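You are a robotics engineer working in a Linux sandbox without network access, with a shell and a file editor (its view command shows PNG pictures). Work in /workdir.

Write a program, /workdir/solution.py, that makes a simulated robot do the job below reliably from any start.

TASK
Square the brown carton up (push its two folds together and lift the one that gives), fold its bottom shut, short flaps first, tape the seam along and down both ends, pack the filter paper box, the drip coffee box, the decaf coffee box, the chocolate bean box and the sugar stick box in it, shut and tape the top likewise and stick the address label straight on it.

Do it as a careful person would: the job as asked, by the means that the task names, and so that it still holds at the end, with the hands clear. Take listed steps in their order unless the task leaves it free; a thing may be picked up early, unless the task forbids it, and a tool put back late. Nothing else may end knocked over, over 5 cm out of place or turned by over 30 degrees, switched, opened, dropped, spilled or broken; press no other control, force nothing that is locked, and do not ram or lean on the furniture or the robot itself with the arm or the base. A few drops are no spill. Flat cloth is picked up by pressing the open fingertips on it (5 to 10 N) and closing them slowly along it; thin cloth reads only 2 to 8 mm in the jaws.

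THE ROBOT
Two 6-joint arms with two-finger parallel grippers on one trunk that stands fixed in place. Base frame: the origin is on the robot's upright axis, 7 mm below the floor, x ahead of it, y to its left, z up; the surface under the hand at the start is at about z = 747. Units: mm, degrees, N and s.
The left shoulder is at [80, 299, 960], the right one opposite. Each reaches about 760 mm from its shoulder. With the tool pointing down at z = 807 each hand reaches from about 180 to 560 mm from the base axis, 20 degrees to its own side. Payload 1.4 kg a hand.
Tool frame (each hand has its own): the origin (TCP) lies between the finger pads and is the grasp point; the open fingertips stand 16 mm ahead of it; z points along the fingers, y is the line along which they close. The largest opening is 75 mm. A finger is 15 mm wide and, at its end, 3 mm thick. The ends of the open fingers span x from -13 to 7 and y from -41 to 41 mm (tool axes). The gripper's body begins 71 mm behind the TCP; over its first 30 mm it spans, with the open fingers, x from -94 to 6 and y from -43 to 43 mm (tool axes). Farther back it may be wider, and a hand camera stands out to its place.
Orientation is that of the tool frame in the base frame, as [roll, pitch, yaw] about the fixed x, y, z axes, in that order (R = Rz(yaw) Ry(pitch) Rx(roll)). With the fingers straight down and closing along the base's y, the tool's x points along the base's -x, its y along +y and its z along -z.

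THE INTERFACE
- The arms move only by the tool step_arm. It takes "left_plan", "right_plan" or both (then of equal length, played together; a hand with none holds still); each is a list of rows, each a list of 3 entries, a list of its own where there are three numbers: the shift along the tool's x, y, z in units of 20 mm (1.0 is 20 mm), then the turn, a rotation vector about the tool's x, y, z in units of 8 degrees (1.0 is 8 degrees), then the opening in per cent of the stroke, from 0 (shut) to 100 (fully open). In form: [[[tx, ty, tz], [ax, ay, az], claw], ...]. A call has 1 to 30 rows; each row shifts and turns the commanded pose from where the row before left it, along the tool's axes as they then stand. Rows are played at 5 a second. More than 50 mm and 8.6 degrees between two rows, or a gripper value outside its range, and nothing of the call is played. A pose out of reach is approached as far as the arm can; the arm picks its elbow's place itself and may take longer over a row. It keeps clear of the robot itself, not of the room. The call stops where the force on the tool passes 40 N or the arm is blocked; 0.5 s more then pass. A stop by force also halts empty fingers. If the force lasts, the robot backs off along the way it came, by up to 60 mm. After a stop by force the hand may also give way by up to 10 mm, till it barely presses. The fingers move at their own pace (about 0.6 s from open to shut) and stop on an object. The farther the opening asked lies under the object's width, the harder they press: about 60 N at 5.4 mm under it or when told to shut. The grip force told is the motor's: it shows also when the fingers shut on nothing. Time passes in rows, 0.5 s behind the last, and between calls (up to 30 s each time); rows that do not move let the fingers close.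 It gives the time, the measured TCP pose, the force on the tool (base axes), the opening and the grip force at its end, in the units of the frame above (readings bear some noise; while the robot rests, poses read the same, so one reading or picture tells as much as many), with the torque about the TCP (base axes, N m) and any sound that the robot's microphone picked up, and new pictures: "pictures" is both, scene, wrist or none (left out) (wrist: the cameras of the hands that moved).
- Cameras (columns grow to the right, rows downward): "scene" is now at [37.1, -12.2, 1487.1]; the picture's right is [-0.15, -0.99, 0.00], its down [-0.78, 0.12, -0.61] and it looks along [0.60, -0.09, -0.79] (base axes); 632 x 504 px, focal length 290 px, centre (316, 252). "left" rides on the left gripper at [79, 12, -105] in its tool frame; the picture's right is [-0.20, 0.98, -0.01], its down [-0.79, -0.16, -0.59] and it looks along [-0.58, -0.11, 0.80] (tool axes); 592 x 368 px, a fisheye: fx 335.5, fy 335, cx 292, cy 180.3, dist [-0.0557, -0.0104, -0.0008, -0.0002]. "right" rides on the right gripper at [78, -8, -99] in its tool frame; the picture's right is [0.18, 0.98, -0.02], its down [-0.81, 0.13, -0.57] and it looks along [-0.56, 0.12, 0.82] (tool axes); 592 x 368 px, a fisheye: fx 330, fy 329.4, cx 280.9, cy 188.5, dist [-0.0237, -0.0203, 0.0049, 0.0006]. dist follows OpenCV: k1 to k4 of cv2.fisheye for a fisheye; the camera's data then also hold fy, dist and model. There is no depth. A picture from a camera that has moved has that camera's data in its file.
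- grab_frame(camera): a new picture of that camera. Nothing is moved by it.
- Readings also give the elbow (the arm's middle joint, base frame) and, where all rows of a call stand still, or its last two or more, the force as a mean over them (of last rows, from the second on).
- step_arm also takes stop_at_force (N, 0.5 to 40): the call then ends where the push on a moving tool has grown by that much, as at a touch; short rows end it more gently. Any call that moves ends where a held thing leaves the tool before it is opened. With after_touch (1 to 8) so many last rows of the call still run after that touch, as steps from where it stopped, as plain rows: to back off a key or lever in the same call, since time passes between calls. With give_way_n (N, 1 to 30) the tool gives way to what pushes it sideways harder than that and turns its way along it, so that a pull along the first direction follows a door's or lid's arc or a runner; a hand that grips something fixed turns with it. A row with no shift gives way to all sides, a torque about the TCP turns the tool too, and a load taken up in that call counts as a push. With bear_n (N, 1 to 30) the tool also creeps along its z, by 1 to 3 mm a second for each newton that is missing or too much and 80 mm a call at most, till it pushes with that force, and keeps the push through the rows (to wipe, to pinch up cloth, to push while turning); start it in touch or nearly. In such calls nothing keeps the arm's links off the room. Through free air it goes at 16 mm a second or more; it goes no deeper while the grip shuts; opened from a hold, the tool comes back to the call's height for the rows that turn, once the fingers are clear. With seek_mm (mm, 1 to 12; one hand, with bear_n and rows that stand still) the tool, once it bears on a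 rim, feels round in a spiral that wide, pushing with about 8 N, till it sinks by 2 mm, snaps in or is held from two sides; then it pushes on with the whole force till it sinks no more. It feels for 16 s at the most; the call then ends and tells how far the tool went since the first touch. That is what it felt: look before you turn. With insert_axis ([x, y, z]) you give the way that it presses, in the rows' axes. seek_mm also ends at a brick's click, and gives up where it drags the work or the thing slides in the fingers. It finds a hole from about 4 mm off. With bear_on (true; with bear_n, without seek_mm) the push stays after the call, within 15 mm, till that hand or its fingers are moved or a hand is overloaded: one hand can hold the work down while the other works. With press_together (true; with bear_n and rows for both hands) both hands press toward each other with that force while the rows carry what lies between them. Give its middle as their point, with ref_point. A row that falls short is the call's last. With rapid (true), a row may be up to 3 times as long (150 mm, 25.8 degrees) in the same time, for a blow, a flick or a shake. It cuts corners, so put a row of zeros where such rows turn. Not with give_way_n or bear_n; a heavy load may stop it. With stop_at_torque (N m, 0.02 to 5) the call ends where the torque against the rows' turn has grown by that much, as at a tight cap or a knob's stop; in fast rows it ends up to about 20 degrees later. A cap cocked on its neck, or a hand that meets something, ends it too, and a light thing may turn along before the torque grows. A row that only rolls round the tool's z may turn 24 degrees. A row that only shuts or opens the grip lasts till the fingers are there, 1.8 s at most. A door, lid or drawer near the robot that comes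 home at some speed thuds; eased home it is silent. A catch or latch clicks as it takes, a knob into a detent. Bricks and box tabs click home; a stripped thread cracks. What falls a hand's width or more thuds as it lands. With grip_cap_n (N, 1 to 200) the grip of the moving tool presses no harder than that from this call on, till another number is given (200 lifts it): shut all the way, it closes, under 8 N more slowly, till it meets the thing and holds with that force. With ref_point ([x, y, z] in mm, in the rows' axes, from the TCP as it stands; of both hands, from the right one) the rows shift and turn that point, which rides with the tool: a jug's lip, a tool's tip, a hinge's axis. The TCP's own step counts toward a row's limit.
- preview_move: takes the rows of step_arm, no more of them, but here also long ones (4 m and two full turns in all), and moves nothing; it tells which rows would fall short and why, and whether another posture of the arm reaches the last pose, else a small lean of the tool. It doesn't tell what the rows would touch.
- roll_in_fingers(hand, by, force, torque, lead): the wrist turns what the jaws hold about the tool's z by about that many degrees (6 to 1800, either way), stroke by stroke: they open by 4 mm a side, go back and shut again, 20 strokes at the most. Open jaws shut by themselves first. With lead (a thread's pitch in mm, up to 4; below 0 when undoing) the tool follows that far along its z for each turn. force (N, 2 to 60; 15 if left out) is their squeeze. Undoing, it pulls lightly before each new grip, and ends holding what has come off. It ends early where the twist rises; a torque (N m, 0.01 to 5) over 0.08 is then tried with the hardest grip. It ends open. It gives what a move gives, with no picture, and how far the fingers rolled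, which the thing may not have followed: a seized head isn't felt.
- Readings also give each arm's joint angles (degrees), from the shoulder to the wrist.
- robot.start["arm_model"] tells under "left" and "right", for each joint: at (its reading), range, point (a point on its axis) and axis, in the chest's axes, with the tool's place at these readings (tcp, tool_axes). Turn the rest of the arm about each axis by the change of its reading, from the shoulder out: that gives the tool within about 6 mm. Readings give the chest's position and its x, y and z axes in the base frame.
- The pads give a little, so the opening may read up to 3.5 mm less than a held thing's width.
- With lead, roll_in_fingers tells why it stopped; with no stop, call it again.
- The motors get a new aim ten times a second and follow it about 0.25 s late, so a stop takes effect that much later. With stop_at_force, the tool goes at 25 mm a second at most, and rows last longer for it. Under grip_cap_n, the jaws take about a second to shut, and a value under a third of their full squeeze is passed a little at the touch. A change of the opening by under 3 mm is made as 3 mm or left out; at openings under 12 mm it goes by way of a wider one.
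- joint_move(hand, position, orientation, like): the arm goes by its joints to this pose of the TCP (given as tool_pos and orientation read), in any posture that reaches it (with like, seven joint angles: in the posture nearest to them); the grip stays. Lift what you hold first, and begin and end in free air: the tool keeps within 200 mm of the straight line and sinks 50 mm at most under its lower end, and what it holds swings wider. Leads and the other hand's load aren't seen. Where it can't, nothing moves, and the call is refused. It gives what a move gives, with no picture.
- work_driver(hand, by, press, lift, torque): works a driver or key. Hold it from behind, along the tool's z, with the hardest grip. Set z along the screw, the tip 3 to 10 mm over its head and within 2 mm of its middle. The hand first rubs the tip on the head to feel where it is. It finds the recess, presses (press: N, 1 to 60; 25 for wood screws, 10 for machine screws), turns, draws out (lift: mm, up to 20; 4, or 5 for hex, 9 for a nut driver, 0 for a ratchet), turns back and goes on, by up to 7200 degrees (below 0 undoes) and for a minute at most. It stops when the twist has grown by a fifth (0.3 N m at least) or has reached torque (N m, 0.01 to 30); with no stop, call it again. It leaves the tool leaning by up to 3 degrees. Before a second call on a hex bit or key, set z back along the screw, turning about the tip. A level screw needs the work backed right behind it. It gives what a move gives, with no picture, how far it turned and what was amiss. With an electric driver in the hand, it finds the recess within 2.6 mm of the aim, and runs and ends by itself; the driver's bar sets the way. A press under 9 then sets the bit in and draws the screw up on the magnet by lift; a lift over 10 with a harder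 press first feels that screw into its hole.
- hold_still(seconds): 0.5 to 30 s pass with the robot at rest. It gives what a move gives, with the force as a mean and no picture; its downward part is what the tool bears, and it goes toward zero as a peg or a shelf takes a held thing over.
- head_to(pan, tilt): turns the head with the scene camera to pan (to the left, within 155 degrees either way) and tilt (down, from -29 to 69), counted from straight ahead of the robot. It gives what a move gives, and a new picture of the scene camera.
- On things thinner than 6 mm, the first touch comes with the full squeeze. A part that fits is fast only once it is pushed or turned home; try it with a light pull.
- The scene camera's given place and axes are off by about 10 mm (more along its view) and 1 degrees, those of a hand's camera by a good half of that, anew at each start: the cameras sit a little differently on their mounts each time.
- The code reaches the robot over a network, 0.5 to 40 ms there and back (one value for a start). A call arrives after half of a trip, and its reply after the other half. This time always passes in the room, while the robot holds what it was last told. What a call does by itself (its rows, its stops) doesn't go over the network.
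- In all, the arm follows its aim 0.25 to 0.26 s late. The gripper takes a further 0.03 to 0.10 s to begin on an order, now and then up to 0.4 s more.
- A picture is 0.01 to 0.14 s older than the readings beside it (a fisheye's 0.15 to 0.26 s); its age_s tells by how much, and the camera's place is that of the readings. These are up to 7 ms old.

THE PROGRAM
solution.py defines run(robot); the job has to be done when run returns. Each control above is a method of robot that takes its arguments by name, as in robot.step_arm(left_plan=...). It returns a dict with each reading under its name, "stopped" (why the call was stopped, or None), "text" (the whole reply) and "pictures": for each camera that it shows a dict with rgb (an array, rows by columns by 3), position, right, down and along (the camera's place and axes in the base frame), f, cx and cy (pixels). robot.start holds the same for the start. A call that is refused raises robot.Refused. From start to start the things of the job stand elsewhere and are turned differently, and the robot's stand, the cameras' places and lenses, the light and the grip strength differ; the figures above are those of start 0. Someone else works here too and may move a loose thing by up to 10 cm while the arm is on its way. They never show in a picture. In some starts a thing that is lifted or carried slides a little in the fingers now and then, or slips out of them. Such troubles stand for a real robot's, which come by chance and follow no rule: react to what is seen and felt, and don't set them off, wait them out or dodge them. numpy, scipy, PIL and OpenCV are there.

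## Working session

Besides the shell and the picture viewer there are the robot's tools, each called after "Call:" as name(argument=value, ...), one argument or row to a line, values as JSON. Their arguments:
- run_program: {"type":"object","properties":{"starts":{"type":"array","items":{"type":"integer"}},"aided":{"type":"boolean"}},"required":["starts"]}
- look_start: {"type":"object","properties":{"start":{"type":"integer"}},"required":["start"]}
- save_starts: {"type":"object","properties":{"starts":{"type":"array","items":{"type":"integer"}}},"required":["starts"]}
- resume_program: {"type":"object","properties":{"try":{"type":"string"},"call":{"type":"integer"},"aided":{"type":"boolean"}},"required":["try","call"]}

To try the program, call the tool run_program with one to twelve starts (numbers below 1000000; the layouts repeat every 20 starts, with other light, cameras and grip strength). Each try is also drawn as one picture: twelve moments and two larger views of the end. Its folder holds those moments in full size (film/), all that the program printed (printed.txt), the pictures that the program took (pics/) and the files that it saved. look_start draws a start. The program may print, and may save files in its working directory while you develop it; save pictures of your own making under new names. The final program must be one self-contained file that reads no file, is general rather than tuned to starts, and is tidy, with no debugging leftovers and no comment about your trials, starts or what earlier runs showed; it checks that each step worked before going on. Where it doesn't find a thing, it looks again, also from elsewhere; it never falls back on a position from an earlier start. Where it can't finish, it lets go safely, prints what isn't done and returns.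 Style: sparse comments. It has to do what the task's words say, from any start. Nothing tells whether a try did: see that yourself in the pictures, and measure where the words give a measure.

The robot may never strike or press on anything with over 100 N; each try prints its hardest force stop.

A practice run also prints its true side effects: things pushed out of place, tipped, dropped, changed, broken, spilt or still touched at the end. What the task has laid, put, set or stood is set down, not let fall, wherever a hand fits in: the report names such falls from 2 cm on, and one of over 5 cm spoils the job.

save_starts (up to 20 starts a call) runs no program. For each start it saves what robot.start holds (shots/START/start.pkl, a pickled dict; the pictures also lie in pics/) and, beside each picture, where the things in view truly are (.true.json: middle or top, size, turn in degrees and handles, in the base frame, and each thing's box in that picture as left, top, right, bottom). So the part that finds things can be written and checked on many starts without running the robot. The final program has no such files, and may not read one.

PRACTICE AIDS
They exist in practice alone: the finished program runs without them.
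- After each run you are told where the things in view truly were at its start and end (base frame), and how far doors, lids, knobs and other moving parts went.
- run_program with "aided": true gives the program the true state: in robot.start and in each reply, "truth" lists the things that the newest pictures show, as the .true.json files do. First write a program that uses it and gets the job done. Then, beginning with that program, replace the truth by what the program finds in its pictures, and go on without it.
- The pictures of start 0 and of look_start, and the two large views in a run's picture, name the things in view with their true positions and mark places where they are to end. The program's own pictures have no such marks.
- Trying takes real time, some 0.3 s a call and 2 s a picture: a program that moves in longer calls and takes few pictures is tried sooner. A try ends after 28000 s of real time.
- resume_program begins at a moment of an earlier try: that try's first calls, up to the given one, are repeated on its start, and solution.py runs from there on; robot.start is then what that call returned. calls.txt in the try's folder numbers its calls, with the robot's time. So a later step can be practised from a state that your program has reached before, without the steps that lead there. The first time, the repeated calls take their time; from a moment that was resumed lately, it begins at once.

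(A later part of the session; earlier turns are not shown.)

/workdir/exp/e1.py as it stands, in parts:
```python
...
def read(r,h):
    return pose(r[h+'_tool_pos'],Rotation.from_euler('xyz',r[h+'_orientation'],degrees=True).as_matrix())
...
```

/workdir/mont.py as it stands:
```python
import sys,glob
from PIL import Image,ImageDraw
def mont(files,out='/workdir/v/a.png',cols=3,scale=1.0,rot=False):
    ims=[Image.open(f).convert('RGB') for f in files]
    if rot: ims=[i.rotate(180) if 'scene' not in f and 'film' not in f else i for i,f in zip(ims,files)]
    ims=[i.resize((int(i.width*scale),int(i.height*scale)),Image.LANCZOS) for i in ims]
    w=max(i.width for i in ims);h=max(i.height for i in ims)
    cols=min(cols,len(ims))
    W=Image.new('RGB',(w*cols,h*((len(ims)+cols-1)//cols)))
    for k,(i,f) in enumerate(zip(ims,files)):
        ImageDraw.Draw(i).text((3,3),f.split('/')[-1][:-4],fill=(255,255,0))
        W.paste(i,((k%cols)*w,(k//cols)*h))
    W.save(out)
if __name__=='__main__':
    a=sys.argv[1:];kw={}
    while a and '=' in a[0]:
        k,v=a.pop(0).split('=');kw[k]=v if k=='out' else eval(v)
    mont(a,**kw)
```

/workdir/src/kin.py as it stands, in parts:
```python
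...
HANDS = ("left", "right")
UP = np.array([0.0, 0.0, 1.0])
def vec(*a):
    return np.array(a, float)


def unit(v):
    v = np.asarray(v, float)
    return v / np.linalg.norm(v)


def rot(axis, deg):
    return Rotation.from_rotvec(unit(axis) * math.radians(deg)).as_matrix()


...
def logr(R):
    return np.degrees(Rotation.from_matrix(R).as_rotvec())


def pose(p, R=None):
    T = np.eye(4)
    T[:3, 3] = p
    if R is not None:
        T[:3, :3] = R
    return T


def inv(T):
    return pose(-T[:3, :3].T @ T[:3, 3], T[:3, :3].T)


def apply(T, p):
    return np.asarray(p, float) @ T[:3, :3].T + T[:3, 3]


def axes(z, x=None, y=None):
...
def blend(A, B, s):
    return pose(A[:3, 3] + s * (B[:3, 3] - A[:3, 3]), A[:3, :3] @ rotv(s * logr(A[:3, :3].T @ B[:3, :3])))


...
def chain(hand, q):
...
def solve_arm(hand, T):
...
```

View /workdir/v/a.png

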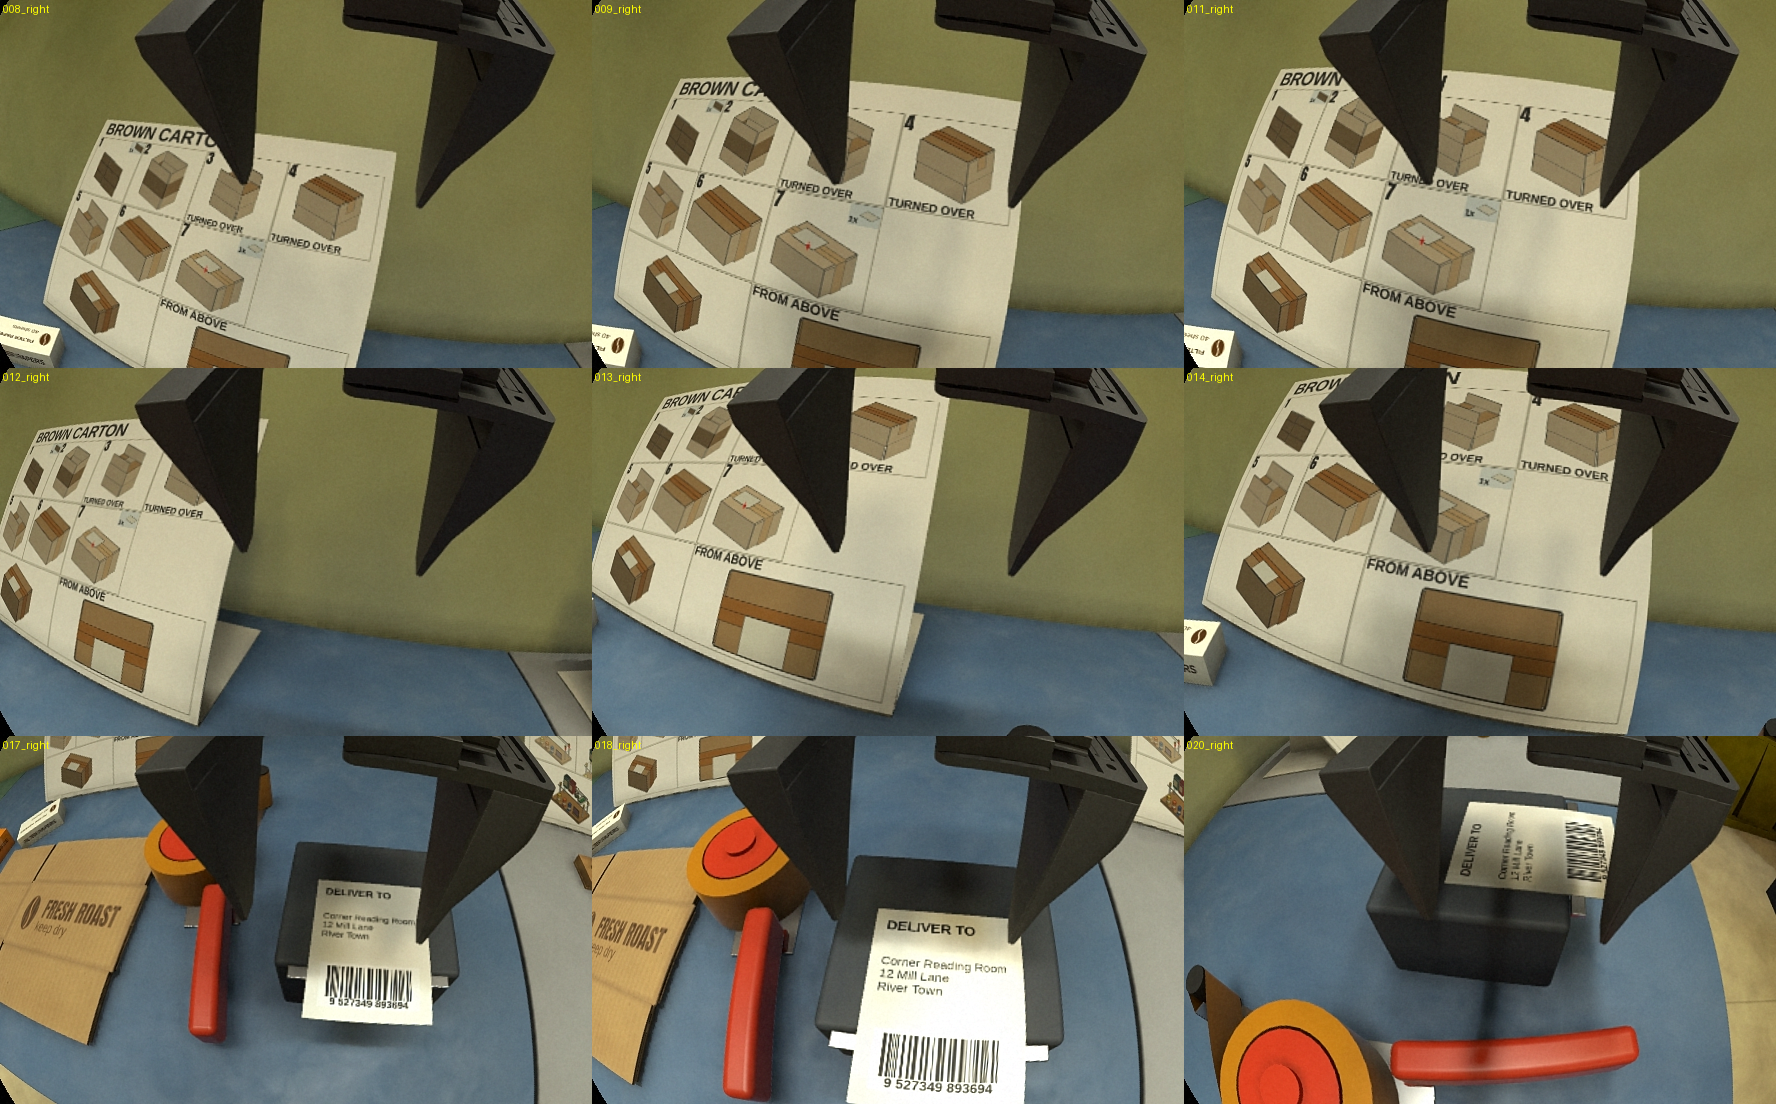

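```bash
cd /workdir; cat > src/rig.py <<'EOF'


class Trouble(Exception):
    pass


def reading(reply, hand):
    R = Rotation.from_euler("xyz", reply[hand + "_orientation"], degrees=True).as_matrix()
    return pose(reply[hand + "_tool_pos"], R)


def gap(A, B):
    return np.linalg.norm(B[:3, 3] - A[:3, 3]), np.linalg.norm(logr(A[:3, :3].T @ B[:3, :3]))


DOWN = axes((0, 0, -1), x=(-1, 0, 0))


class Rig:
    def __init__(self, robot):
        self.robot = robot
        self.last = robot.start
        self.cmd = {h: reading(self.last, h) for h in HANDS}
        self.claw = {h: min(100.0, self.last[h + "_opening"] / 0.75) for h in HANDS}

    def at(self, hand):
        return reading(self.last, hand)

    def call(self, name, **kw):
        self.last = getattr(self.robot, name)(**kw)
        return self.last

    def play(self, paths, **kw):
        n = len(next(iter(paths.values())))
        pictures = kw.pop("pictures", "none")
        for a in range(0, n, 30):
            plans = {}
            for h, path in paths.items():
                rows, P = [], self.cmd[h]
                for Q, g in path[a:a + 30]:
                    D = inv(P) @ Q
                    rows.append([(D[:3, 3] / 20).tolist(), (logr(D[:3, :3]) / 8).tolist(), float(g)])
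                    P = Q
                plans[h + "_plan"] = rows
                self.cmd[h], self.claw[h] = P, g
            r = self.call("step_arm", pictures=pictures if a + 30 >= n else "none", **plans, **kw)
            if r["stopped"]:
                for h in paths:
                    self.cmd[h] = self.at(h)
                break
        return r

    def line(self, A, B, v=30, w=7):
        d, a = gap(A, B)
        n = max(1, math.ceil(max(d / v, a / w)))
        return [blend(A, B, (i + 1) / n) for i in range(n)]

    def joint_line(self, h, A, B, v=40, w=7.5):
        qa, qb = solve_arm(h, A)[0], solve_arm(h, B)[0]
        n = 1
        while True:
            P = [A] + [chain(h, qa + (qb - qa) * (i + 1) / n)[-1] for i in range(n)]
            worst = max(max(gap(a, b)[0] / v, gap(a, b)[1] / w) for a, b in zip(P, P[1:]))
            if worst <= 1:
                return P[1:]
            n = max(n + 1, math.ceil(n * worst))

    def go(self, h, T, g=None, v=30, w=7, joints=False, **kw):
        g = self.claw[h] if g is None else g
        if solve_arm(h, T)[1] < 0:
            raise Trouble("out of reach %s %s" % (T[:3, 3], solve_arm(h, T)))
        P = self.joint_line(h, self.cmd[h], T) if joints else self.line(self.cmd[h], T, v, w)
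        if min(solve_arm(h, Q)[1] for Q in P) < 0:
            raise Trouble("path out of reach")
        return self.play({h: [(Q, g) for Q in P]}, **kw)
EOF
cat > exp/e2.py <<'EOF'

import os, sys, json, pickle
np.set_printoptions(precision=1,suppress=True,linewidth=200)
def run(robot):
    R=Rig(robot)
    log=[]
    def go(h,T,**kw):
        try: r=R.go(h,T,joints=True,**kw)
        except Trouble as e:
            print(e); return
        M=R.at(h);log.append(r)
        print(h,'t',r['time_s'],'err',M[:3,3]-T[:3,3],logr(M[:3,:3]@T[:3,:3].T),'q',r[h+'_joint angles'],np.delete(r[h+'_joint angles'],2)-solve_arm(h,T)[0],'F',r[h+'_force'],r['stopped'])
        return r
    go('right',pose((300,-500,1000),rot(UP,-40)@DOWN))
    go('left',pose((300,550,990),rot(UP,40)@DOWN))
    r=R.call('head_to',pan=-10,tilt=55);log.append(r)
    T={t['name']:t for t in r['truth']}
    g=T['red tape gun'];print(g)
    G=pose(g['centre'],rot(UP,g['yaw']))
    CAM=pose((78,-8,-99),np.column_stack([unit((0.18,0.98,-0.02)),unit((-0.81,0.13,-0.57)),unit((-0.56,0.12,0.82))]))
    def view(target,Rt,dist,h='right'):
        d=Rt@unit((-0.2,0.05,1))
        return pose(np.array(target)-d*dist-Rt@CAM[:3,3],Rt)
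    for tgt,yaw,lean,dist in [((0,0,0),0,0,260),((100,0,0),0,10,200),((0,0,0),0,0,200),((-60,0,0),0,20,200),((100,0,0),-80,0,210),((100,0,0),-80,35,210),((0,0,0),-80,35,230),((0,0,0),-80,0,250),((0,0,0),0,0,280),((0,0,0),90,0,250),((100,0,0),80,30,220),((0,0,0),80,35,230),((-30,0,0),60,45,240),((120,0,0),30,30,220)]:
        Rt=rot(UP,g['yaw']+yaw)@rot((0,1,0),-lean)@DOWN
        V=view(apply(G,tgt),Rt,dist)
        V[2,3]=max(V[2,3],g['centre'][2]+75)
        print(tgt,yaw,lean,V[:3,3])
        go('right',V,pictures='both')
    go('right',pose((300,-500,1000),rot(UP,-40)@DOWN))
    T=pose((350,-350,950),DOWN)
    r=R.call('joint_move',hand='right',position=[350,-350,950],orientation=[180,0,180]);print(r['text'])
    R.cmd['right']=T
    go('right',T);go('right',pose((300,-500,1000),rot(UP,-40)@DOWN));go('right',T)
    pickle.dump(log,open('log.pkl','wb'))
EOF
cat src/kin.py src/rig.py exp/e2.py > solution.py
```

```text
(no output)
```

Call:
run_program(
  starts=[18],
  aided=true,
)

```text
start 18: the program ran to its end; ended at 40 s after 22 calls; force stops 0; side effects: none; picture: runs/004_start18/film.png
truly, at the start (base frame, mm): brown carton middle [433.0, 101.0, 735.0], turned -99.0 degrees; filter paper box middle [270.0, 292.0, 747.0], turned -4.0 degrees; brown carton inside top [389.0, 108.0, 812.0], turned -99.0 degrees; drip coffee box middle [602.0, 326.0, 753.0], turned -34.0 degrees; decaf coffee box middle [404.0, 416.0, 753.0], turned -22.0 degrees; chocolate bean box middle [243.0, 152.0, 750.0], turned -4.0 degrees; sugar stick box middle [464.0, 303.0, 748.0], turned 2.0 degrees; address label middle [332.0, -408.0, 808.0], turned -88.0 degrees; brown carton back bottom flap middle [322.0, -33.0, 744.0], turned to 0.0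 degrees (shut 90.0, open 0.0); brown carton back wall middle [409.0, -47.0, 744.0], turned to 178.0 degrees (shut 90.0, open 0.0); brown carton front bottom flap middle [345.0, 115.0, 735.0], turned to 0.0 degrees (shut 90.0, open 0.0); brown carton left bottom flap middle [355.0, 149.0, 741.0], turned to 0.0 degrees (shut 90.0, open 0.0); brown carton left wall middle [439.0, 136.0, 741.0], turned to 2.0 degrees (shut 90.0, open 0.0); brown carton back top flap middle [497.0, -61.0, 744.0], turned to 0.0 degrees (shut 90.0, open 0.0); red tape gun middle [346.0, -264.0, 762.0], turned 20.0 degrees; brown carton left top flap middle [523.0, 122.0, 741.0], turned to 0.0 degrees (shut 90.0, open 0.0)
truly, at the end (base frame, mm): brown carton middle [433.0, 101.0, 735.0], turned -99.0 degrees; filter paper box middle [270.0, 292.0, 747.0], turned -4.0 degrees; brown carton inside top [389.0, 108.0, 812.0], turned -99.0 degrees; drip coffee box middle [602.0, 326.0, 753.0], turned -34.0 degrees; decaf coffee box middle [404.0, 416.0, 753.0], turned -22.0 degrees; chocolate bean box middle [243.0, 152.0, 750.0], turned -4.0 degrees; sugar stick box middle [464.0, 303.0, 748.0], turned 2.0 degrees; address label middle [332.0, -408.0, 808.0], turned -88.0 degrees; label feeder middle [365.0, -407.0, 771.0], turned -88.0 degrees; red tape gun middle [346.0, -264.0, 762.0], turned 20.0 degrees; size sign middle [477.0, 723.0, 768.0], turned -44.0 degrees; slate coaster middle [295.0, 764.0, 737.0], turned 31.0 degrees; brown carton right wall middle [404.0, -82.0, 737.0], turned to 2.0 degrees (shut 90.0, open 0.0); brown carton right bottom flap middle [320.0, -68.0, 737.0], turned to -0.0 degrees (shut 90.0, open 0.0); brown carton right top flap middle [488.0, -95.0,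 737.0], turned to -0.0 degrees (shut 90.0, open 0.0); brown carton back wall middle [409.0, -47.0, 744.0], turned to 178.0 degrees (shut 90.0, open 0.0)
truly, parts that move: brown carton back bottom flap turns from 90 (shut) to 0 (open) degrees: 0 at the start, 0 to 0 on the way, 0 at the end; brown carton back wall turns from 90 (shut) to 0 (open) degrees: 178 at the start, 178 to 178 on the way, 178 at the end; brown carton front bottom flap turns from 90 (shut) to 0 (open) degrees: 0 at the start, 0 to 0 on the way, 0 at the end; brown carton left bottom flap turns from 90 (shut) to 0 (open) degrees: 0 at the start, 0 to 0 on the way, 0 at the end; brown carton left wall turns from 90 (shut) to 0 (open) degrees: 2 at the start, 2 to 2 on the way, 2 at the end; brown carton back top flap turns from 90 (shut) to 0 (open) degrees: 0 at the start, 0 to 0 on the way, 0 at the end; brown carton left top flap turns from 90 (shut) to 0 (open) degrees: 0 at the start, 0 to 0 on the way, 0 at the end; brown carton right wall turns from 90 (shut) to 0 (open) degrees: 2 at the start, 2 to 2 on the way, 2 at the end
-2.2, 0.1, 0.0] None
(0, 0, 0) 0 0 [ 369.7 -261.4  937.2]
right t 22.6 err [-1.1 -1.6  1.3] [-0.3 -0.4 -0.7] q [8.6, 18.1, 0.0, 92.9, 68.6, 90.3, -10.8] [-0.1 -0.7  0.5 -0.3  0.3  0.5] F [-1.8, -0.4, -0.4] None
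(0, 0, 0) 90 0 [ 340.1 -235.3  907.9]
right t 25.8 err [ 0.  -1.1 -1. ] [-0.4  0.9 -0.6] q [21.7, 6.3, 0.0, 114.8, 59.9, 90.0, -87.7] [-0.1  1.  -0.9  0.9  0.   0.5] F [2.5, -0.5, -0.3] None
(100, 0, 0) 80 30 [ 447.6 -256.9  880.3]
right t 27.4 err [-0.3 -0.   2.4] [-0.5 -0.6 -0.3] q [0.0, 30.9, 0.0, 87.5, 66.6, 60.9, -101.1] [ 0.2 -0.9  0.7 -0.7  0.4  0.6] F [-3.0, -0.1, 0.3] None
(0, 0, 0) 80 35 [ 357.1 -308.2  884.3]
right t 28.5 err [ 0.7 -0.  -1.4] [-0.9  0.3  0.2] q [-11.8, 17.7, 0.0, 108.1, 68.8, 58.7, -115.9] [ 0.4  0.1 -0.1 -0.3  0.8  0.6] F [1.7, -1.0, -0.3] None
(-30, 0, 0) 60 45 [ 308.6 -348.1  880.1]
right t 29.9 err [-2.8  1.8  0.1] [-0.   0.9  0.5] q [-29.3, 11.2, 0.0, 121.0, 67.3, 48.8, -116.9] [ 0.4  0.1 -0.1  0.9  0.5 -0. ] F [1.5, -0.9, -0.7] None
(120, 0, 0) 30 30 [ 442.9 -246.2  880.3]
right t 31.7 err [-6.2  0.6  0.5] [0.3 0.5 0.1] q [3.1, 15.6, 0.0, 111.1, 32.3, 68.2, -42.8] [-0.  -0.9  1.   0.5 -0.4 -0. ] F [-1.6, 0.1, -0.8] None
right t 34.9 err [1.3 3.4 0.9] [ 0.2 -0.4  0.7] q [-39.3, 18.5, 0.0, 78.2, 83.1, 89.6, -0.1] [ 0.5 -0.5  0.5 -0.1 -0.4 -0.3] F [-0.7, 1.0, 0.2] None
time_s: 36.0
left_tool_pos: [298.5, 550.8, 991.4]
left_orientation: [179.3, 0.7, -140.5]
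left_force: [-1.4, -1.4, -0.8]
left_wrist_torque: [0.04, -0.02, -0.02]
left_opening: 75.0
left_finger_force: 0.1
left_joint angles: [-45.4, 26.3, 0.0, 69.4, 83.5, 90.6, -5.9]
left_elbow: [155.9, 397.0, 1197.0]
right_tool_pos: [351.6, -348.8, 949.5]
right_orientation: [179.6, -0.3, 179.5]
right_force: [1.8, 0.2, 0.2]
right_wrist_torque: [-0.02, 0.0, -0.03]
right_opening: 75.0
right_finger_force: 0.0
right_joint angles: [-8.5, 15.3, 0.0, 94.2, 70.8, 89.7, -8.0]
right_elbow: [149.0, -313.3, 1215.0]
chest position: [0.0, 0.2, 960.0]
chest axes: [[1.0, 0.0, 0.0], [0.0, 1.0, 0.0], [0.0, 0.0, 1.0]]
head pan, tilt: [-9.9, 55.0]
right t 36.7 err [ 1.4  1.6 -0.6] [ 0.4  0.4 -0.5] q [-8.5, 15.4, 0.0, 94.1, 70.9, 89.6, -8.0] [ 0.   0.7 -0.7  0.4 -0.4  0.5] F [1.4, -0.1, 1.4] None
right t 38.5 err [ 0.9  0.5 -0.1] [-0.1 -0.2  0.5] q [-39.7, 18.9, 0.0, 77.8, 83.1, 89.9, -0.2] [ 0.1 -0.1  0.1 -0.1 -0.1 -0.4] F [-2.7, 2.4, -1.9] None
right t 40.2 err [ 2.2  2.  -3.2] [ 0.3  0.6 -0.6] q [-8.3, 15.7, 0.0, 94.3, 70.6, 89.8, -7.7] [ 0.2  1.  -0.5  0.1 -0.2  0.8] F [1.2, -0.4, 0.8] None
```

```bash
cd /workdir; P=runs/004_start18/pics; ls $P/*right.png; python3 mont.py rot=1 $(ls $P/*_right.png | tail -n +2 | head -15); head -20 runs/004_start18/printed.txt
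```

```text
runs/004_start18/pics/000_right.png
runs/004_start18/pics/005_right.png
runs/004_start18/pics/006_right.png
runs/004_start18/pics/007_right.png
runs/004_start18/pics/008_right.png
runs/004_start18/pics/009_right.png
runs/004_start18/pics/010_right.png
runs/004_start18/pics/011_right.png
runs/004_start18/pics/012_right.png
runs/004_start18/pics/013_right.png
runs/004_start18/pics/014_right.png
runs/004_start18/pics/015_right.png
runs/004_start18/pics/016_right.png
runs/004_start18/pics/017_right.png
runs/004_start18/pics/018_right.png
right t 3.8 err [ 2.5 -2.3 -5.9] [-0.2  0.3 -0.1] q [-39.6, 19.8, 0.0, 78.1, 82.3, 90.4, 0.5] [ 0.2  0.8  0.4 -0.9  0.4  0.3] F [2.3, -0.7, 1.7] None
left t 5.5 err [-1.3  0.3  1.3] [ 0.8 -0.1 -0.6] q [-45.3, 26.3, 0.0, 69.4, 83.6, 90.6, -5.9] [ 0.2 -0.9  0.9 -0.7  0.6 -0.4] F [-1.8, -1.9, -0.9] None
{'name': 'red tape gun', 'centre': [346.0, -264.0, 762.0], 'size': [307.0, 125.0, 58.0], 'yaw': 20.0, 'tilt': 0, 'foot_top_z': [733.0, 791.0], 'handles': [[264.0, -313.0, 762.0]]}
(0, 0, 0) 0 0 [ 373.1 -259.2  917.6]
right t 9.0 err [2.6 1.7 7.3] [ 0.3 -0.6 -0.5] q [9.0, 20.0, 0.0, 93.5, 65.9, 89.8, -10.5] [ 0.  -0.3 -1.3  1.  -0.2  0.5] F [0.8, -0.4, 1.0] None
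(100, 0, 0) 0 10 [ 460.7 -224.2  864.2]
right t 10.1 err [-4.3 -0.7  1.2] [-0.7  0.3 -0. ] q [11.3, 33.2, 0.0, 87.0, 50.3, 89.1, -8.7] [ 0.3 -0.7  0.9  0.2  0.7  0.1] F [-3.4, -0.4, -0.1] None
(0, 0, 0) 0 0 [ 383.1 -252.4  858.9]
right t 11.3 err [-1.1  3.7 -5.7] [ 0.3  0.3 -0.2] q [10.1, 27.0, 0.0, 100.7, 52.7, 89.6, -9.6] [ 0.3  0.7  0.6 -0.8 -0.4  0.6] F [1.8, 1.2, -0.7] None
(-60, 0, 0) 0 20 [ 293.4 -285.1  866.3]
right t 12.4 err [-1.4  0.1 -0.6] [-0.4  1.2 -0.4] q [2.9, -10.4, 0.0, 140.5, 31.9, 84.8, -15.9] [ 0.4  0.9 -0.7  1.   0.7  0.6] F [1.4, 0.4, 0.0] None
(100, 0, 0) -80 0 [ 456.4 -262.9  868.7]
right t 15.4 err [-0.4  3.5  3.1] [ 0.5 -0.6  0.7] q [0.2, 35.1, 0.0, 83.4, 60.8, 89.5, 59.4] [ 0.3 -0.8  0.6 -0.5 -0.5 -0.5] F [-3.4, 0.5, -0.8] None
(100, 0, 0) -80 35 [ 422.5 -204.1  870.5]
right t 17.0 err [-1.9 -0.2 -5.4] [0.1 1.2 0. ] q [23.8, 24.4, 0.0, 102.5, 49.7, 124.2, 82.4] [-0.1  0.9 -0.2  0.2 -0.6 -0.1] F [1.3, 1.2, 0.0] None
(0, 0, 0) -80 35 [ 320.5 -226.3  884.3]
right t 18.1 err [-2.3 -0.3 -4.2] [0.2 1.2 0.2] q [28.1, 3.1, 0.0, 125.9, 50.6, 124.2, 87.6] [-0.4  0.6  0.3 -0.2 -0.8 -0.5] F [1.4, 0.7, 1.4] None
(0, 0, 0) -80 0 [ 356.8 -291.3  907.9]
right t 19.9 err [-2.5 -1.8 -1.7] [-0.6 -0.7  0. ] q [-5.3, 11.5, 0.0, 108.7, 59.0, 90.5, 54.7] [-0.  -1.1  1.6 -1.3  0.5 -0. ] F [-2.2, 0.1, 0.0] None
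(0, 0, 0) 0 0 [ 369.7 -261.4  937.2]
```

View /workdir/v/a.png

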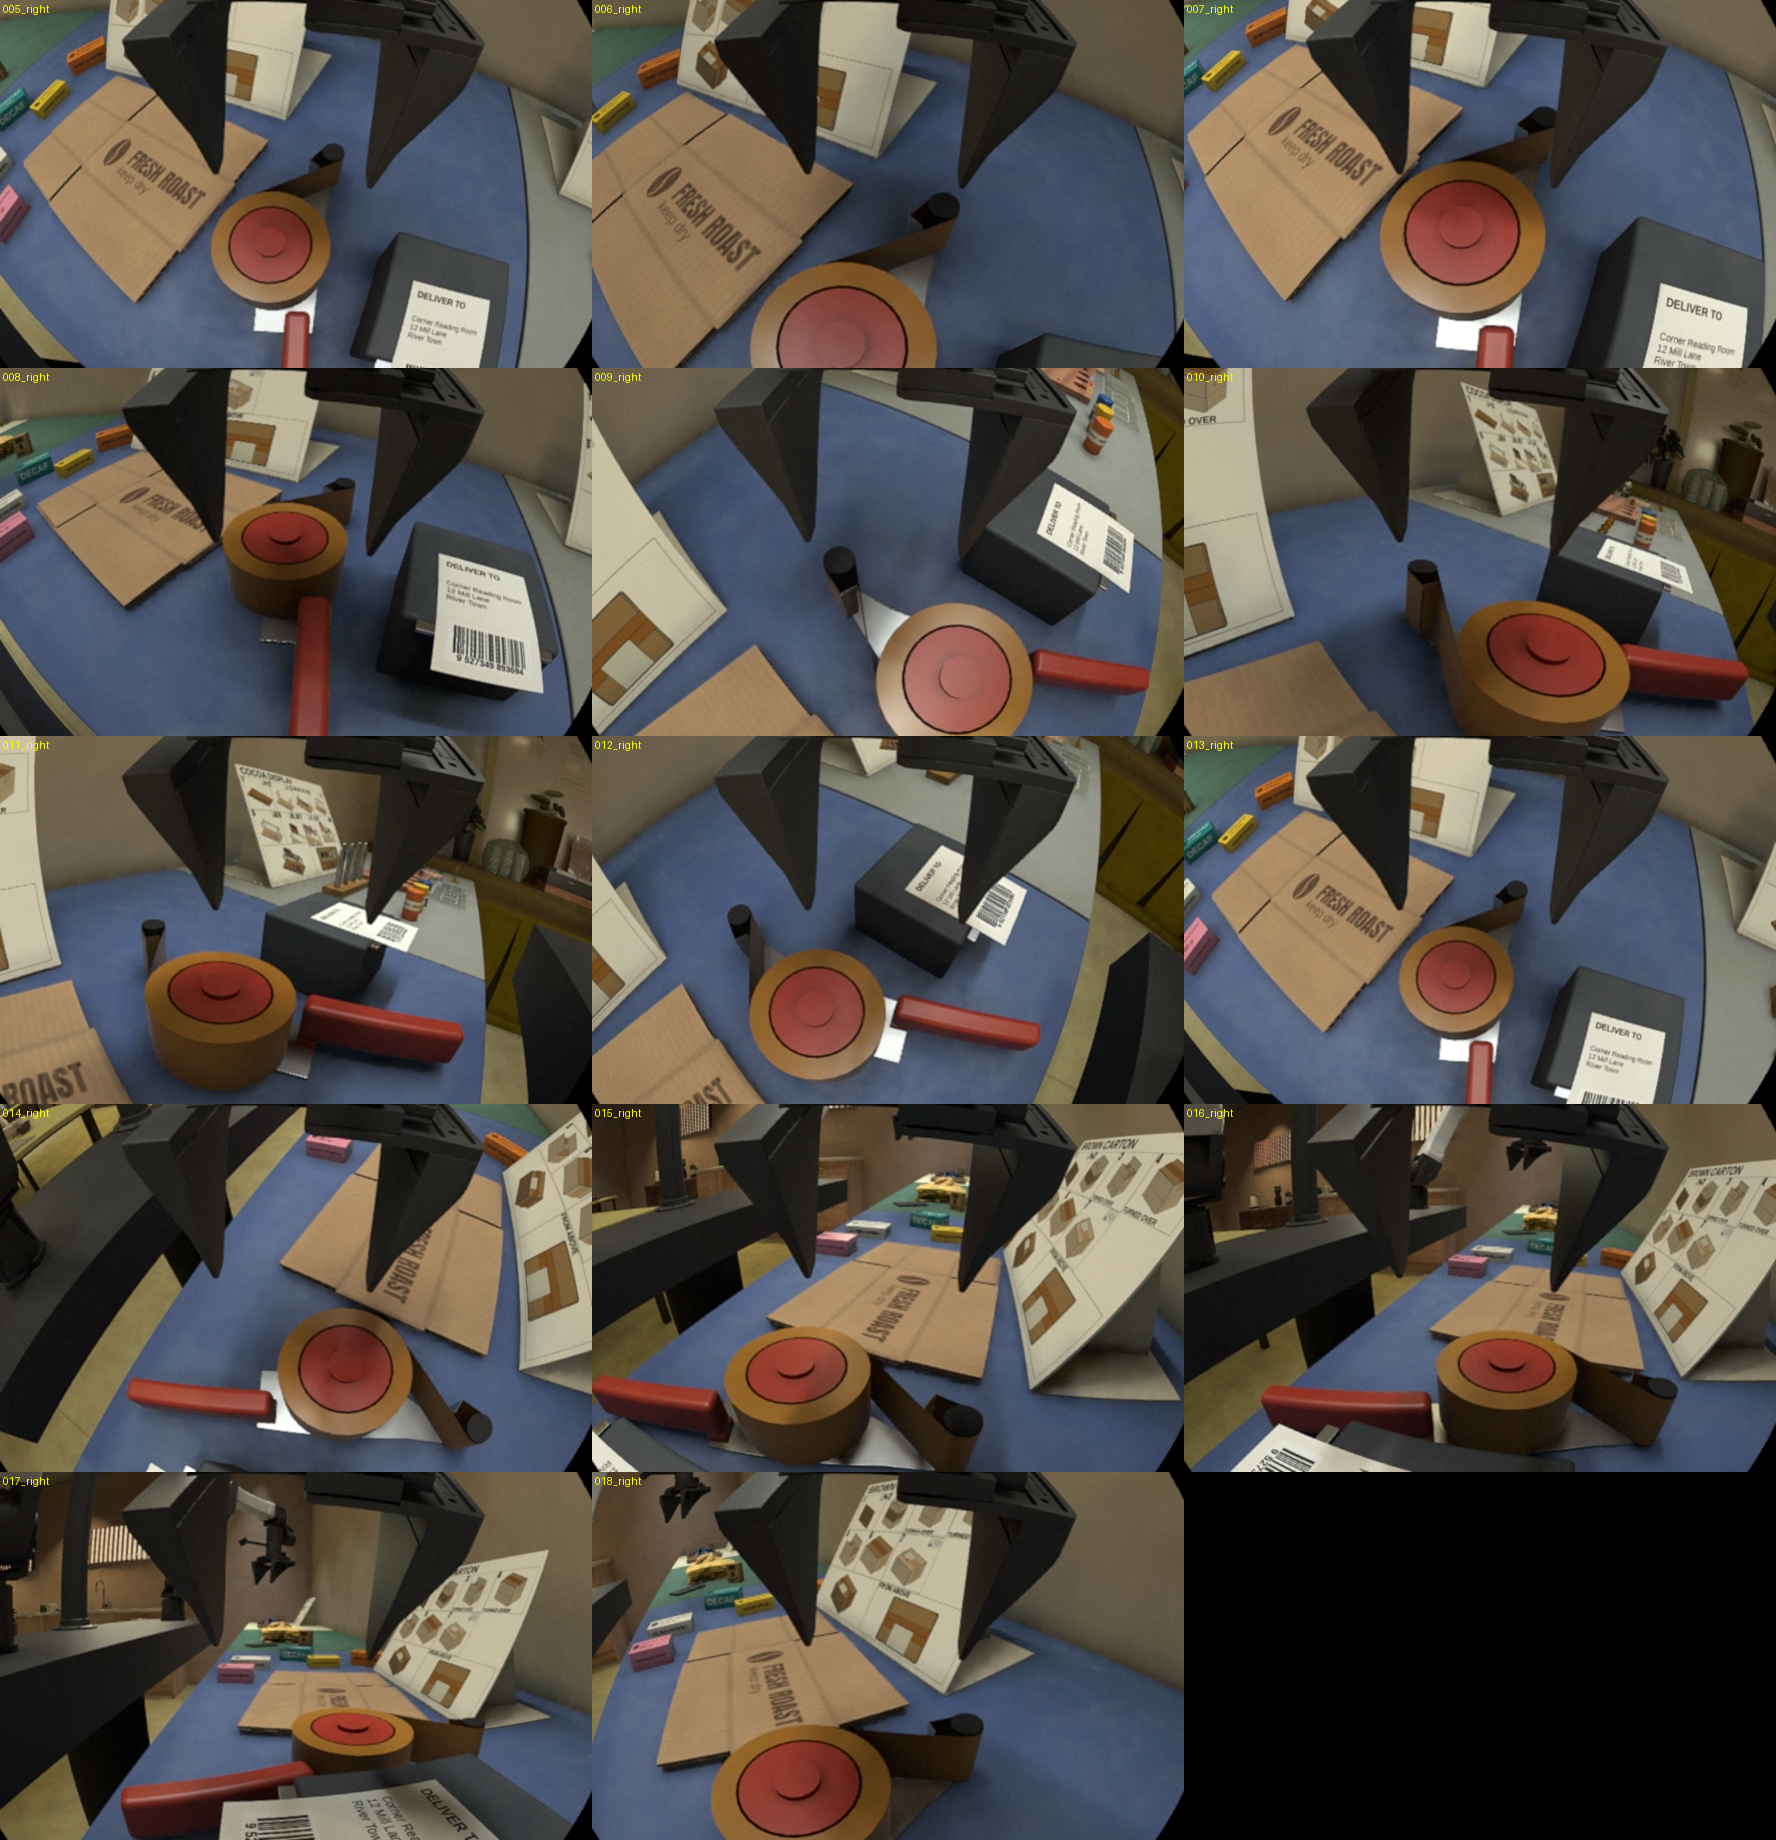

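```bash
cd /workdir; python3 -c "
from PIL import Image
import numpy as np
P='runs/004_start18/pics/'
C={'006':(335,220),'009':(250,220),'010':(240,230),'015':(360,325),'018':(355,270),'014':(470,320)}
W=Image.new('RGB',(1440,960))
for k,(n,(x,y)) in enumerate(C.items()):
    i=Image.open(P+n+'_right.png').convert('RGB').rotate(180).crop((x-60,y-60,x+60,y+60)).resize((480,480),Image.BICUBIC)
    a=(np.array(i)/255.)**0.55*255
    W.paste(Image.fromarray(a.astype('uint8')),((k%3)*480,(k//3)*480))
W.save('v/a.png')"
```

```text
(no output)
```

View /workdir/v/a.png

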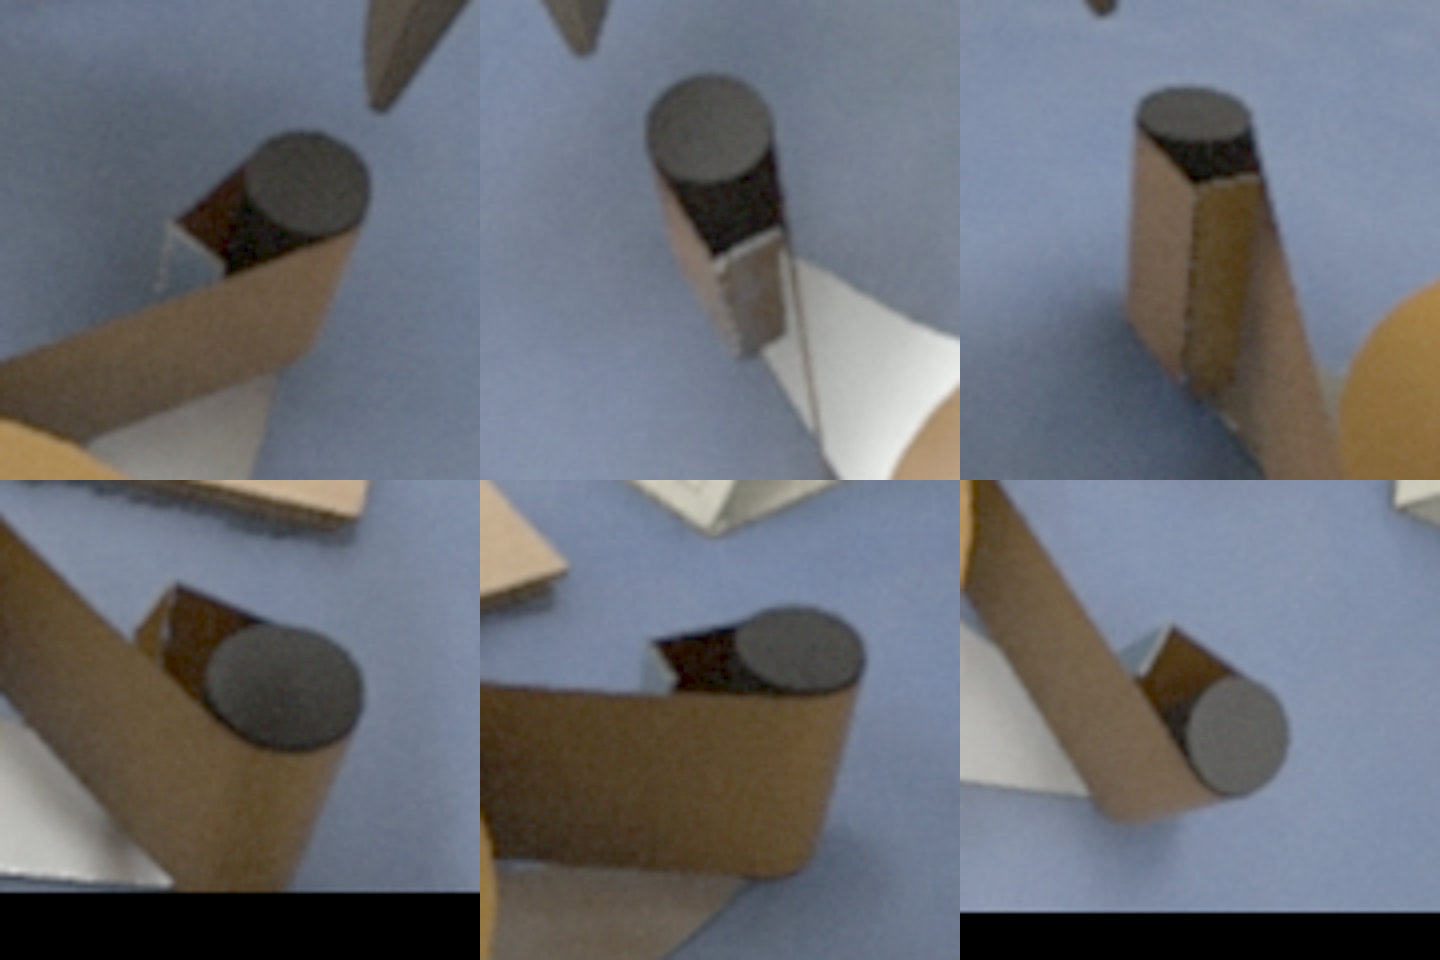

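```bash
cd /workdir; cat > src/cam.py <<'EOF'


class View:
    def __init__(self, pic):
        self.rgb = np.ascontiguousarray(pic["rgb"])
        M = np.column_stack([pic["right"], pic["down"], pic["along"]]).astype(float)
        u, _, vt = np.linalg.svd(M)
        self.T = pose(pic["position"], u @ vt)
        self.f = vec(pic["f"], pic.get("fy", pic["f"]))
        self.c = vec(pic["cx"], pic["cy"]) - 0.5
        self.k = np.array(pic["dist"], float) if "dist" in pic else None

    def bent(self, t):
        k, s = self.k, t * t
        return t * (1 + s * (k[0] + s * (k[1] + s * (k[2] + s * k[3]))))

    def project(self, P):
        Q = apply(inv(self.T), P)
        if self.k is None:
            return Q[..., :2] / np.maximum(Q[..., 2:], 1e-3) * self.f + self.c
        r = np.maximum(np.linalg.norm(Q[..., :2], axis=-1, keepdims=True), 1e-9)
        return Q[..., :2] / r * self.bent(np.minimum(np.arctan2(r, Q[..., 2:]), 1.35)) * self.f + self.c

    def rays(self, px):
        u = (np.asarray(px, float) - self.c) / self.f
        r = np.maximum(np.linalg.norm(u, axis=-1, keepdims=True), 1e-9)
        if self.k is None:
            t = np.arctan(r)
        else:
            table = np.linspace(0, 1.35, 400)
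            t = np.interp(r, np.maximum.accumulate(self.bent(table)), table)
        return np.concatenate([u / r * np.sin(t), np.cos(t)], -1) @ self.T[:3, :3].T

    def on_plane(self, px, point, normal=UP):
        d, o = self.rays(px), self.T[:3, 3]
        return o + d * (np.dot(np.asarray(point, float) - o, normal) / (d @ normal))[..., None]

    def sample(self, P, image=None):
        uv = self.project(P).astype(np.float32)
        return cv2.remap(self.rgb if image is None else image, uv[..., 0], uv[..., 1], cv2.INTER_LINEAR)
EOF
cat > dev.py <<'EOF'
import sys,pickle,json,glob,os
for f in ['kin','rig','cam']:
    exec(open(f'/workdir/src/{f}.py').read())
from PIL import Image
np.set_printoptions(precision=2,suppress=True,linewidth=200)
def load(png):
    d=json.load(open(png[:-4]+'.json'));d['rgb']=np.array(Image.open(png).convert('RGB'));return View(d)
def tile(ims,cols,out='/workdir/v/a.png'):
    h=max(i.shape[0] for i in ims);w=max(i.shape[1] for i in ims)
    cols=min(cols,len(ims))
    W=np.zeros((h*((len(ims)+cols-1)//cols),w*cols,3),np.uint8)
    for k,i in enumerate(ims):
        if i.ndim==2:i=np.dstack([i]*3)
        W[(k//cols)*h:(k//cols)*h+i.shape[0],(k%cols)*w:(k%cols)*w+i.shape[1]]=i
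    Image.fromarray(W).save(out)
EOF
python3 -c "
from dev import *
G=pose((346,-264,762),rot(UP,20))
ims=[]
for n in ['005','007','009','012','013','014']:
    V=load(f'runs/004_start18/pics/{n}_right.png')
    X,Y=np.meshgrid(np.arange(-170,170,0.5),np.arange(100,-100,-0.5))
    im=V.sample(apply(G,np.dstack([X,Y,X*0+26])))
    im=((im/255.)**0.7*255).astype('uint8')
    for x in range(-150,170,50): cv2.line(im,(2*(x+170),0),(2*(x+170),400),(0,255,0) if x else (255,255,0),1)
    for y in range(-50,100,50): cv2.line(im,(0,2*(100-y)),(680,2*(100-y)),(0,255,0) if y else (255,255,0),1)
    ims.append(im)
tile(ims,2)
print(apply(inv(G),(264,-313,762)))
"
```

```text
[-93.81 -18.     0.  ]
```

View /workdir/v/a.png

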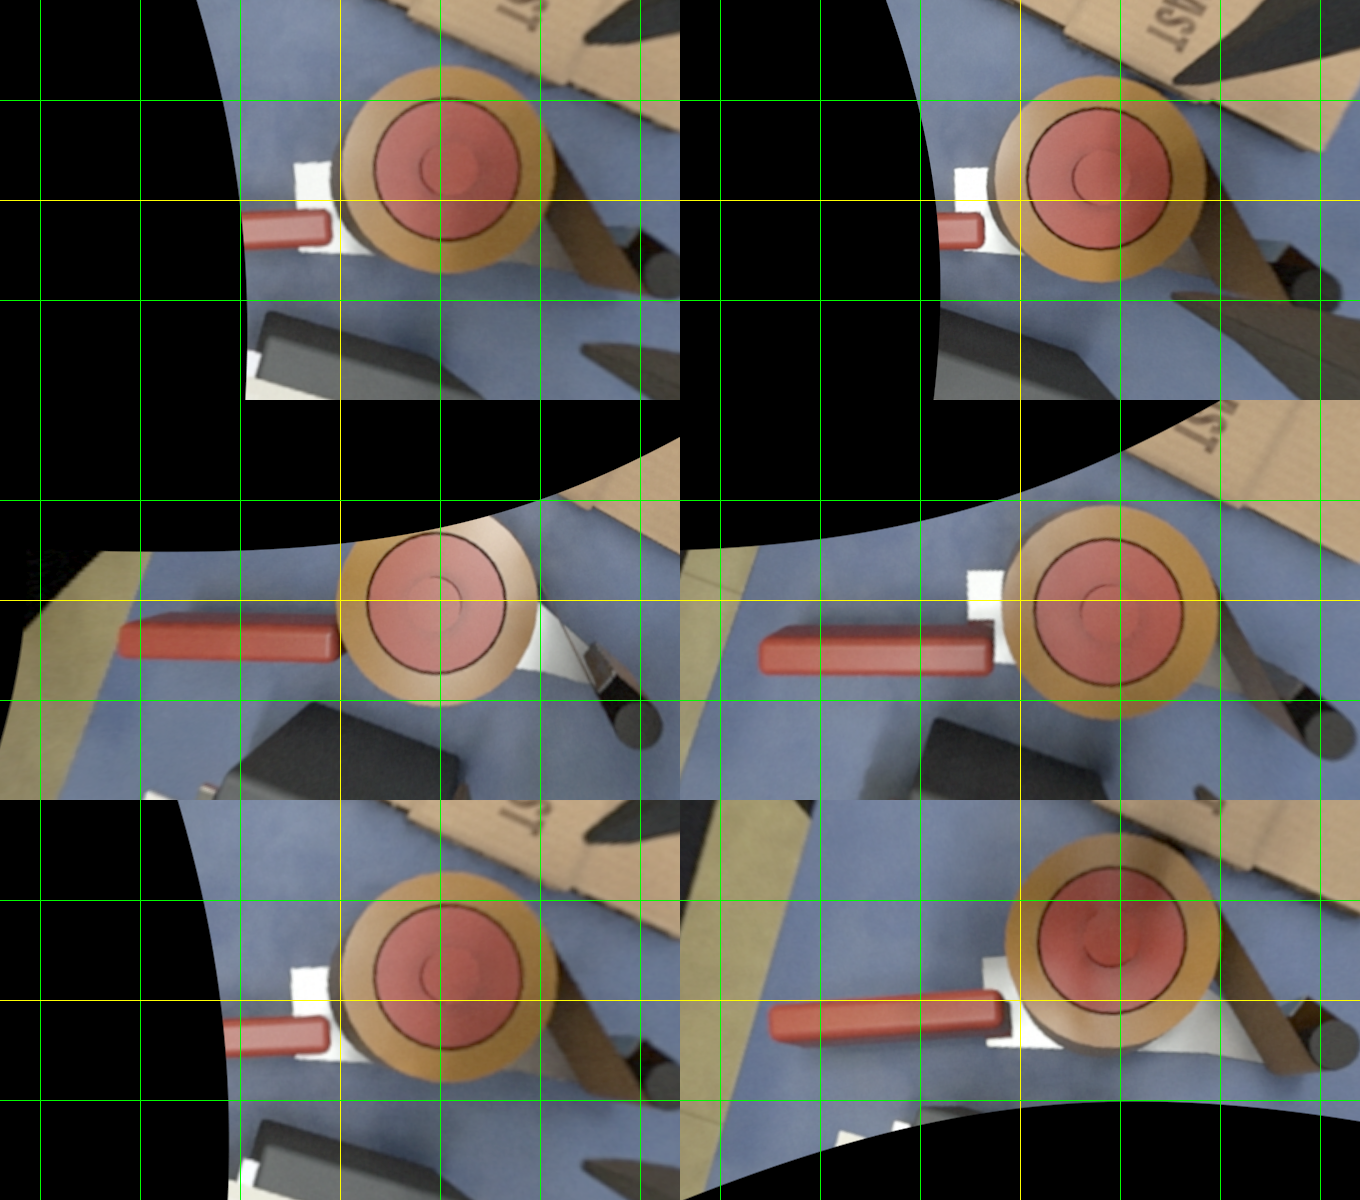

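```bash
cd /workdir; cat > exp/common.py <<'EOF'

import os, sys, json, pickle
np.set_printoptions(precision=1,suppress=True,linewidth=200)
def truth(r):
    return {t['name']:t for t in r.get('truth',[])}
def cstate(r):
    T=truth(r);s=''
    if 'brown carton' in T: c=T['brown carton'];s+='C %s yaw %s tilt %s '%(c['centre'],c['yaw'],c['tilt'])
    for n,t in sorted(T.items()):
        if 'now' in t: s+=''.join(w[0] for w in n.split()[2:])+'=%g '%t['now']
    return s
def show(R,tag,hands=HANDS):
    r=R.last
    s='%s t=%.1f '%(tag,r['time_s'])
    for h in hands:
        s+='%s p%s e%s F%s o%.1f '%(h[0],R.at(h)[:3,3],R.at(h)[:3,3]-R.cmd[h][:3,3],np.array(r[h+'_force']),r[h+'_opening'])
    known=('time_s','left','right','chest','head pan')
    extra=[l for l in r['text'].split('\n') if not l.startswith(known)]
    print(s,cstate(r),extra or '')
EOF
cat > exp/e3.py <<'EOF'
def run(robot):
    R=Rig(robot)
    R.go('right',pose((300,-400,950),rot(UP,-20)@DOWN),joints=True)
    r=R.call('head_to',pan=0,tilt=58)
    T=truth(r);c=T['brown carton'];z0=c['foot_top_z'][0]
    C=pose((c['centre'][0],c['centre'][1],z0),rot(UP,c['yaw']+90))
    RL=rot((1,0,0),-35)@rot(UP,-90)@DOWN
    RR=rot((1,0,0),10)@rot(UP,90)@DOWN
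    L=lambda y,z,Q=RL: C@pose((0,y,z),Q)@pose((0,0,-16))
    Rr=lambda y,z,Q=RR: C@pose((0,y,z),Q)@pose((0,0,-16))
    R.go('left',L(135,100),g=55,joints=True);R.go('right',Rr(-285,100),g=55,joints=True)
    R.go('left',L(135,25));R.go('right',Rr(-285,25),pictures='both');show(R,'above')
    r=R.go('left',L(135,-20),stop_at_force=6,v=4);show(R,'touch');print(r['text'])
    zl=apply(inv(C),apply(R.at('left'),(0,0,16)))[2]
    R.go('left',R.cmd['left']);show(R,'still')
    r=R.go('right',Rr(-285,-20),stop_at_force=6,v=4);show(R,'touch')
    zr=apply(inv(C),apply(R.at('right'),(0,0,16)))[2]
    R.go('right',R.cmd['right']);show(R,'still')
    print(zl,zr)
    R.go('left',L(135,zl+2));R.go('right',Rr(-285,zr+2));show(R,'up')
    R.go('left',L(118,zl+2),v=5,pictures='wrist');show(R,'in')
    for y in (-275,-270,-265,-260,-255,-250,-245):
        r=R.go('right',Rr(y,zr+2),v=5);show(R,'in %d'%y)
        if r['right_force'][1]<-8: break
    R.go('right',R.cmd['right'],pictures='both')
    y0=y+150
    for a in range(10,130,10):
        P=[(Rr(y0-150*math.cos(math.radians(b)),zr+2+150*math.sin(math.radians(b))-min(b,60)/4),55) for b in (a-7.5,a-5,a-2.5,a)]
        r=R.play({'right':P},pictures='both' if a%30==0 else 'none');show(R,'arc %d'%a)
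        if r['stopped']:break
    for a in range(110,40,-10):
        P=[(Rr(y0-150*math.cos(math.radians(b)),zr+2+150*math.sin(math.radians(b))-min(b,60)/4),55) for b in (a+7.5,a+5,a+2.5,a)]
        r=R.play({'right':P},pictures='both' if a%30==0 else 'none');show(R,'arc %d'%a)
    R.call('hold_still',seconds=10);show(R,'wait')
    print('.'*1500)
EOF
cat > mk.sh <<'EOF'
#!/bin/bash
cd /workdir; cat src/kin.py src/rig.py src/cam.py exp/common.py exp/$1.py > solution.py; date
EOF
chmod +x mk.sh; ./mk.sh e3
```

```text
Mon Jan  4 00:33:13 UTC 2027
```

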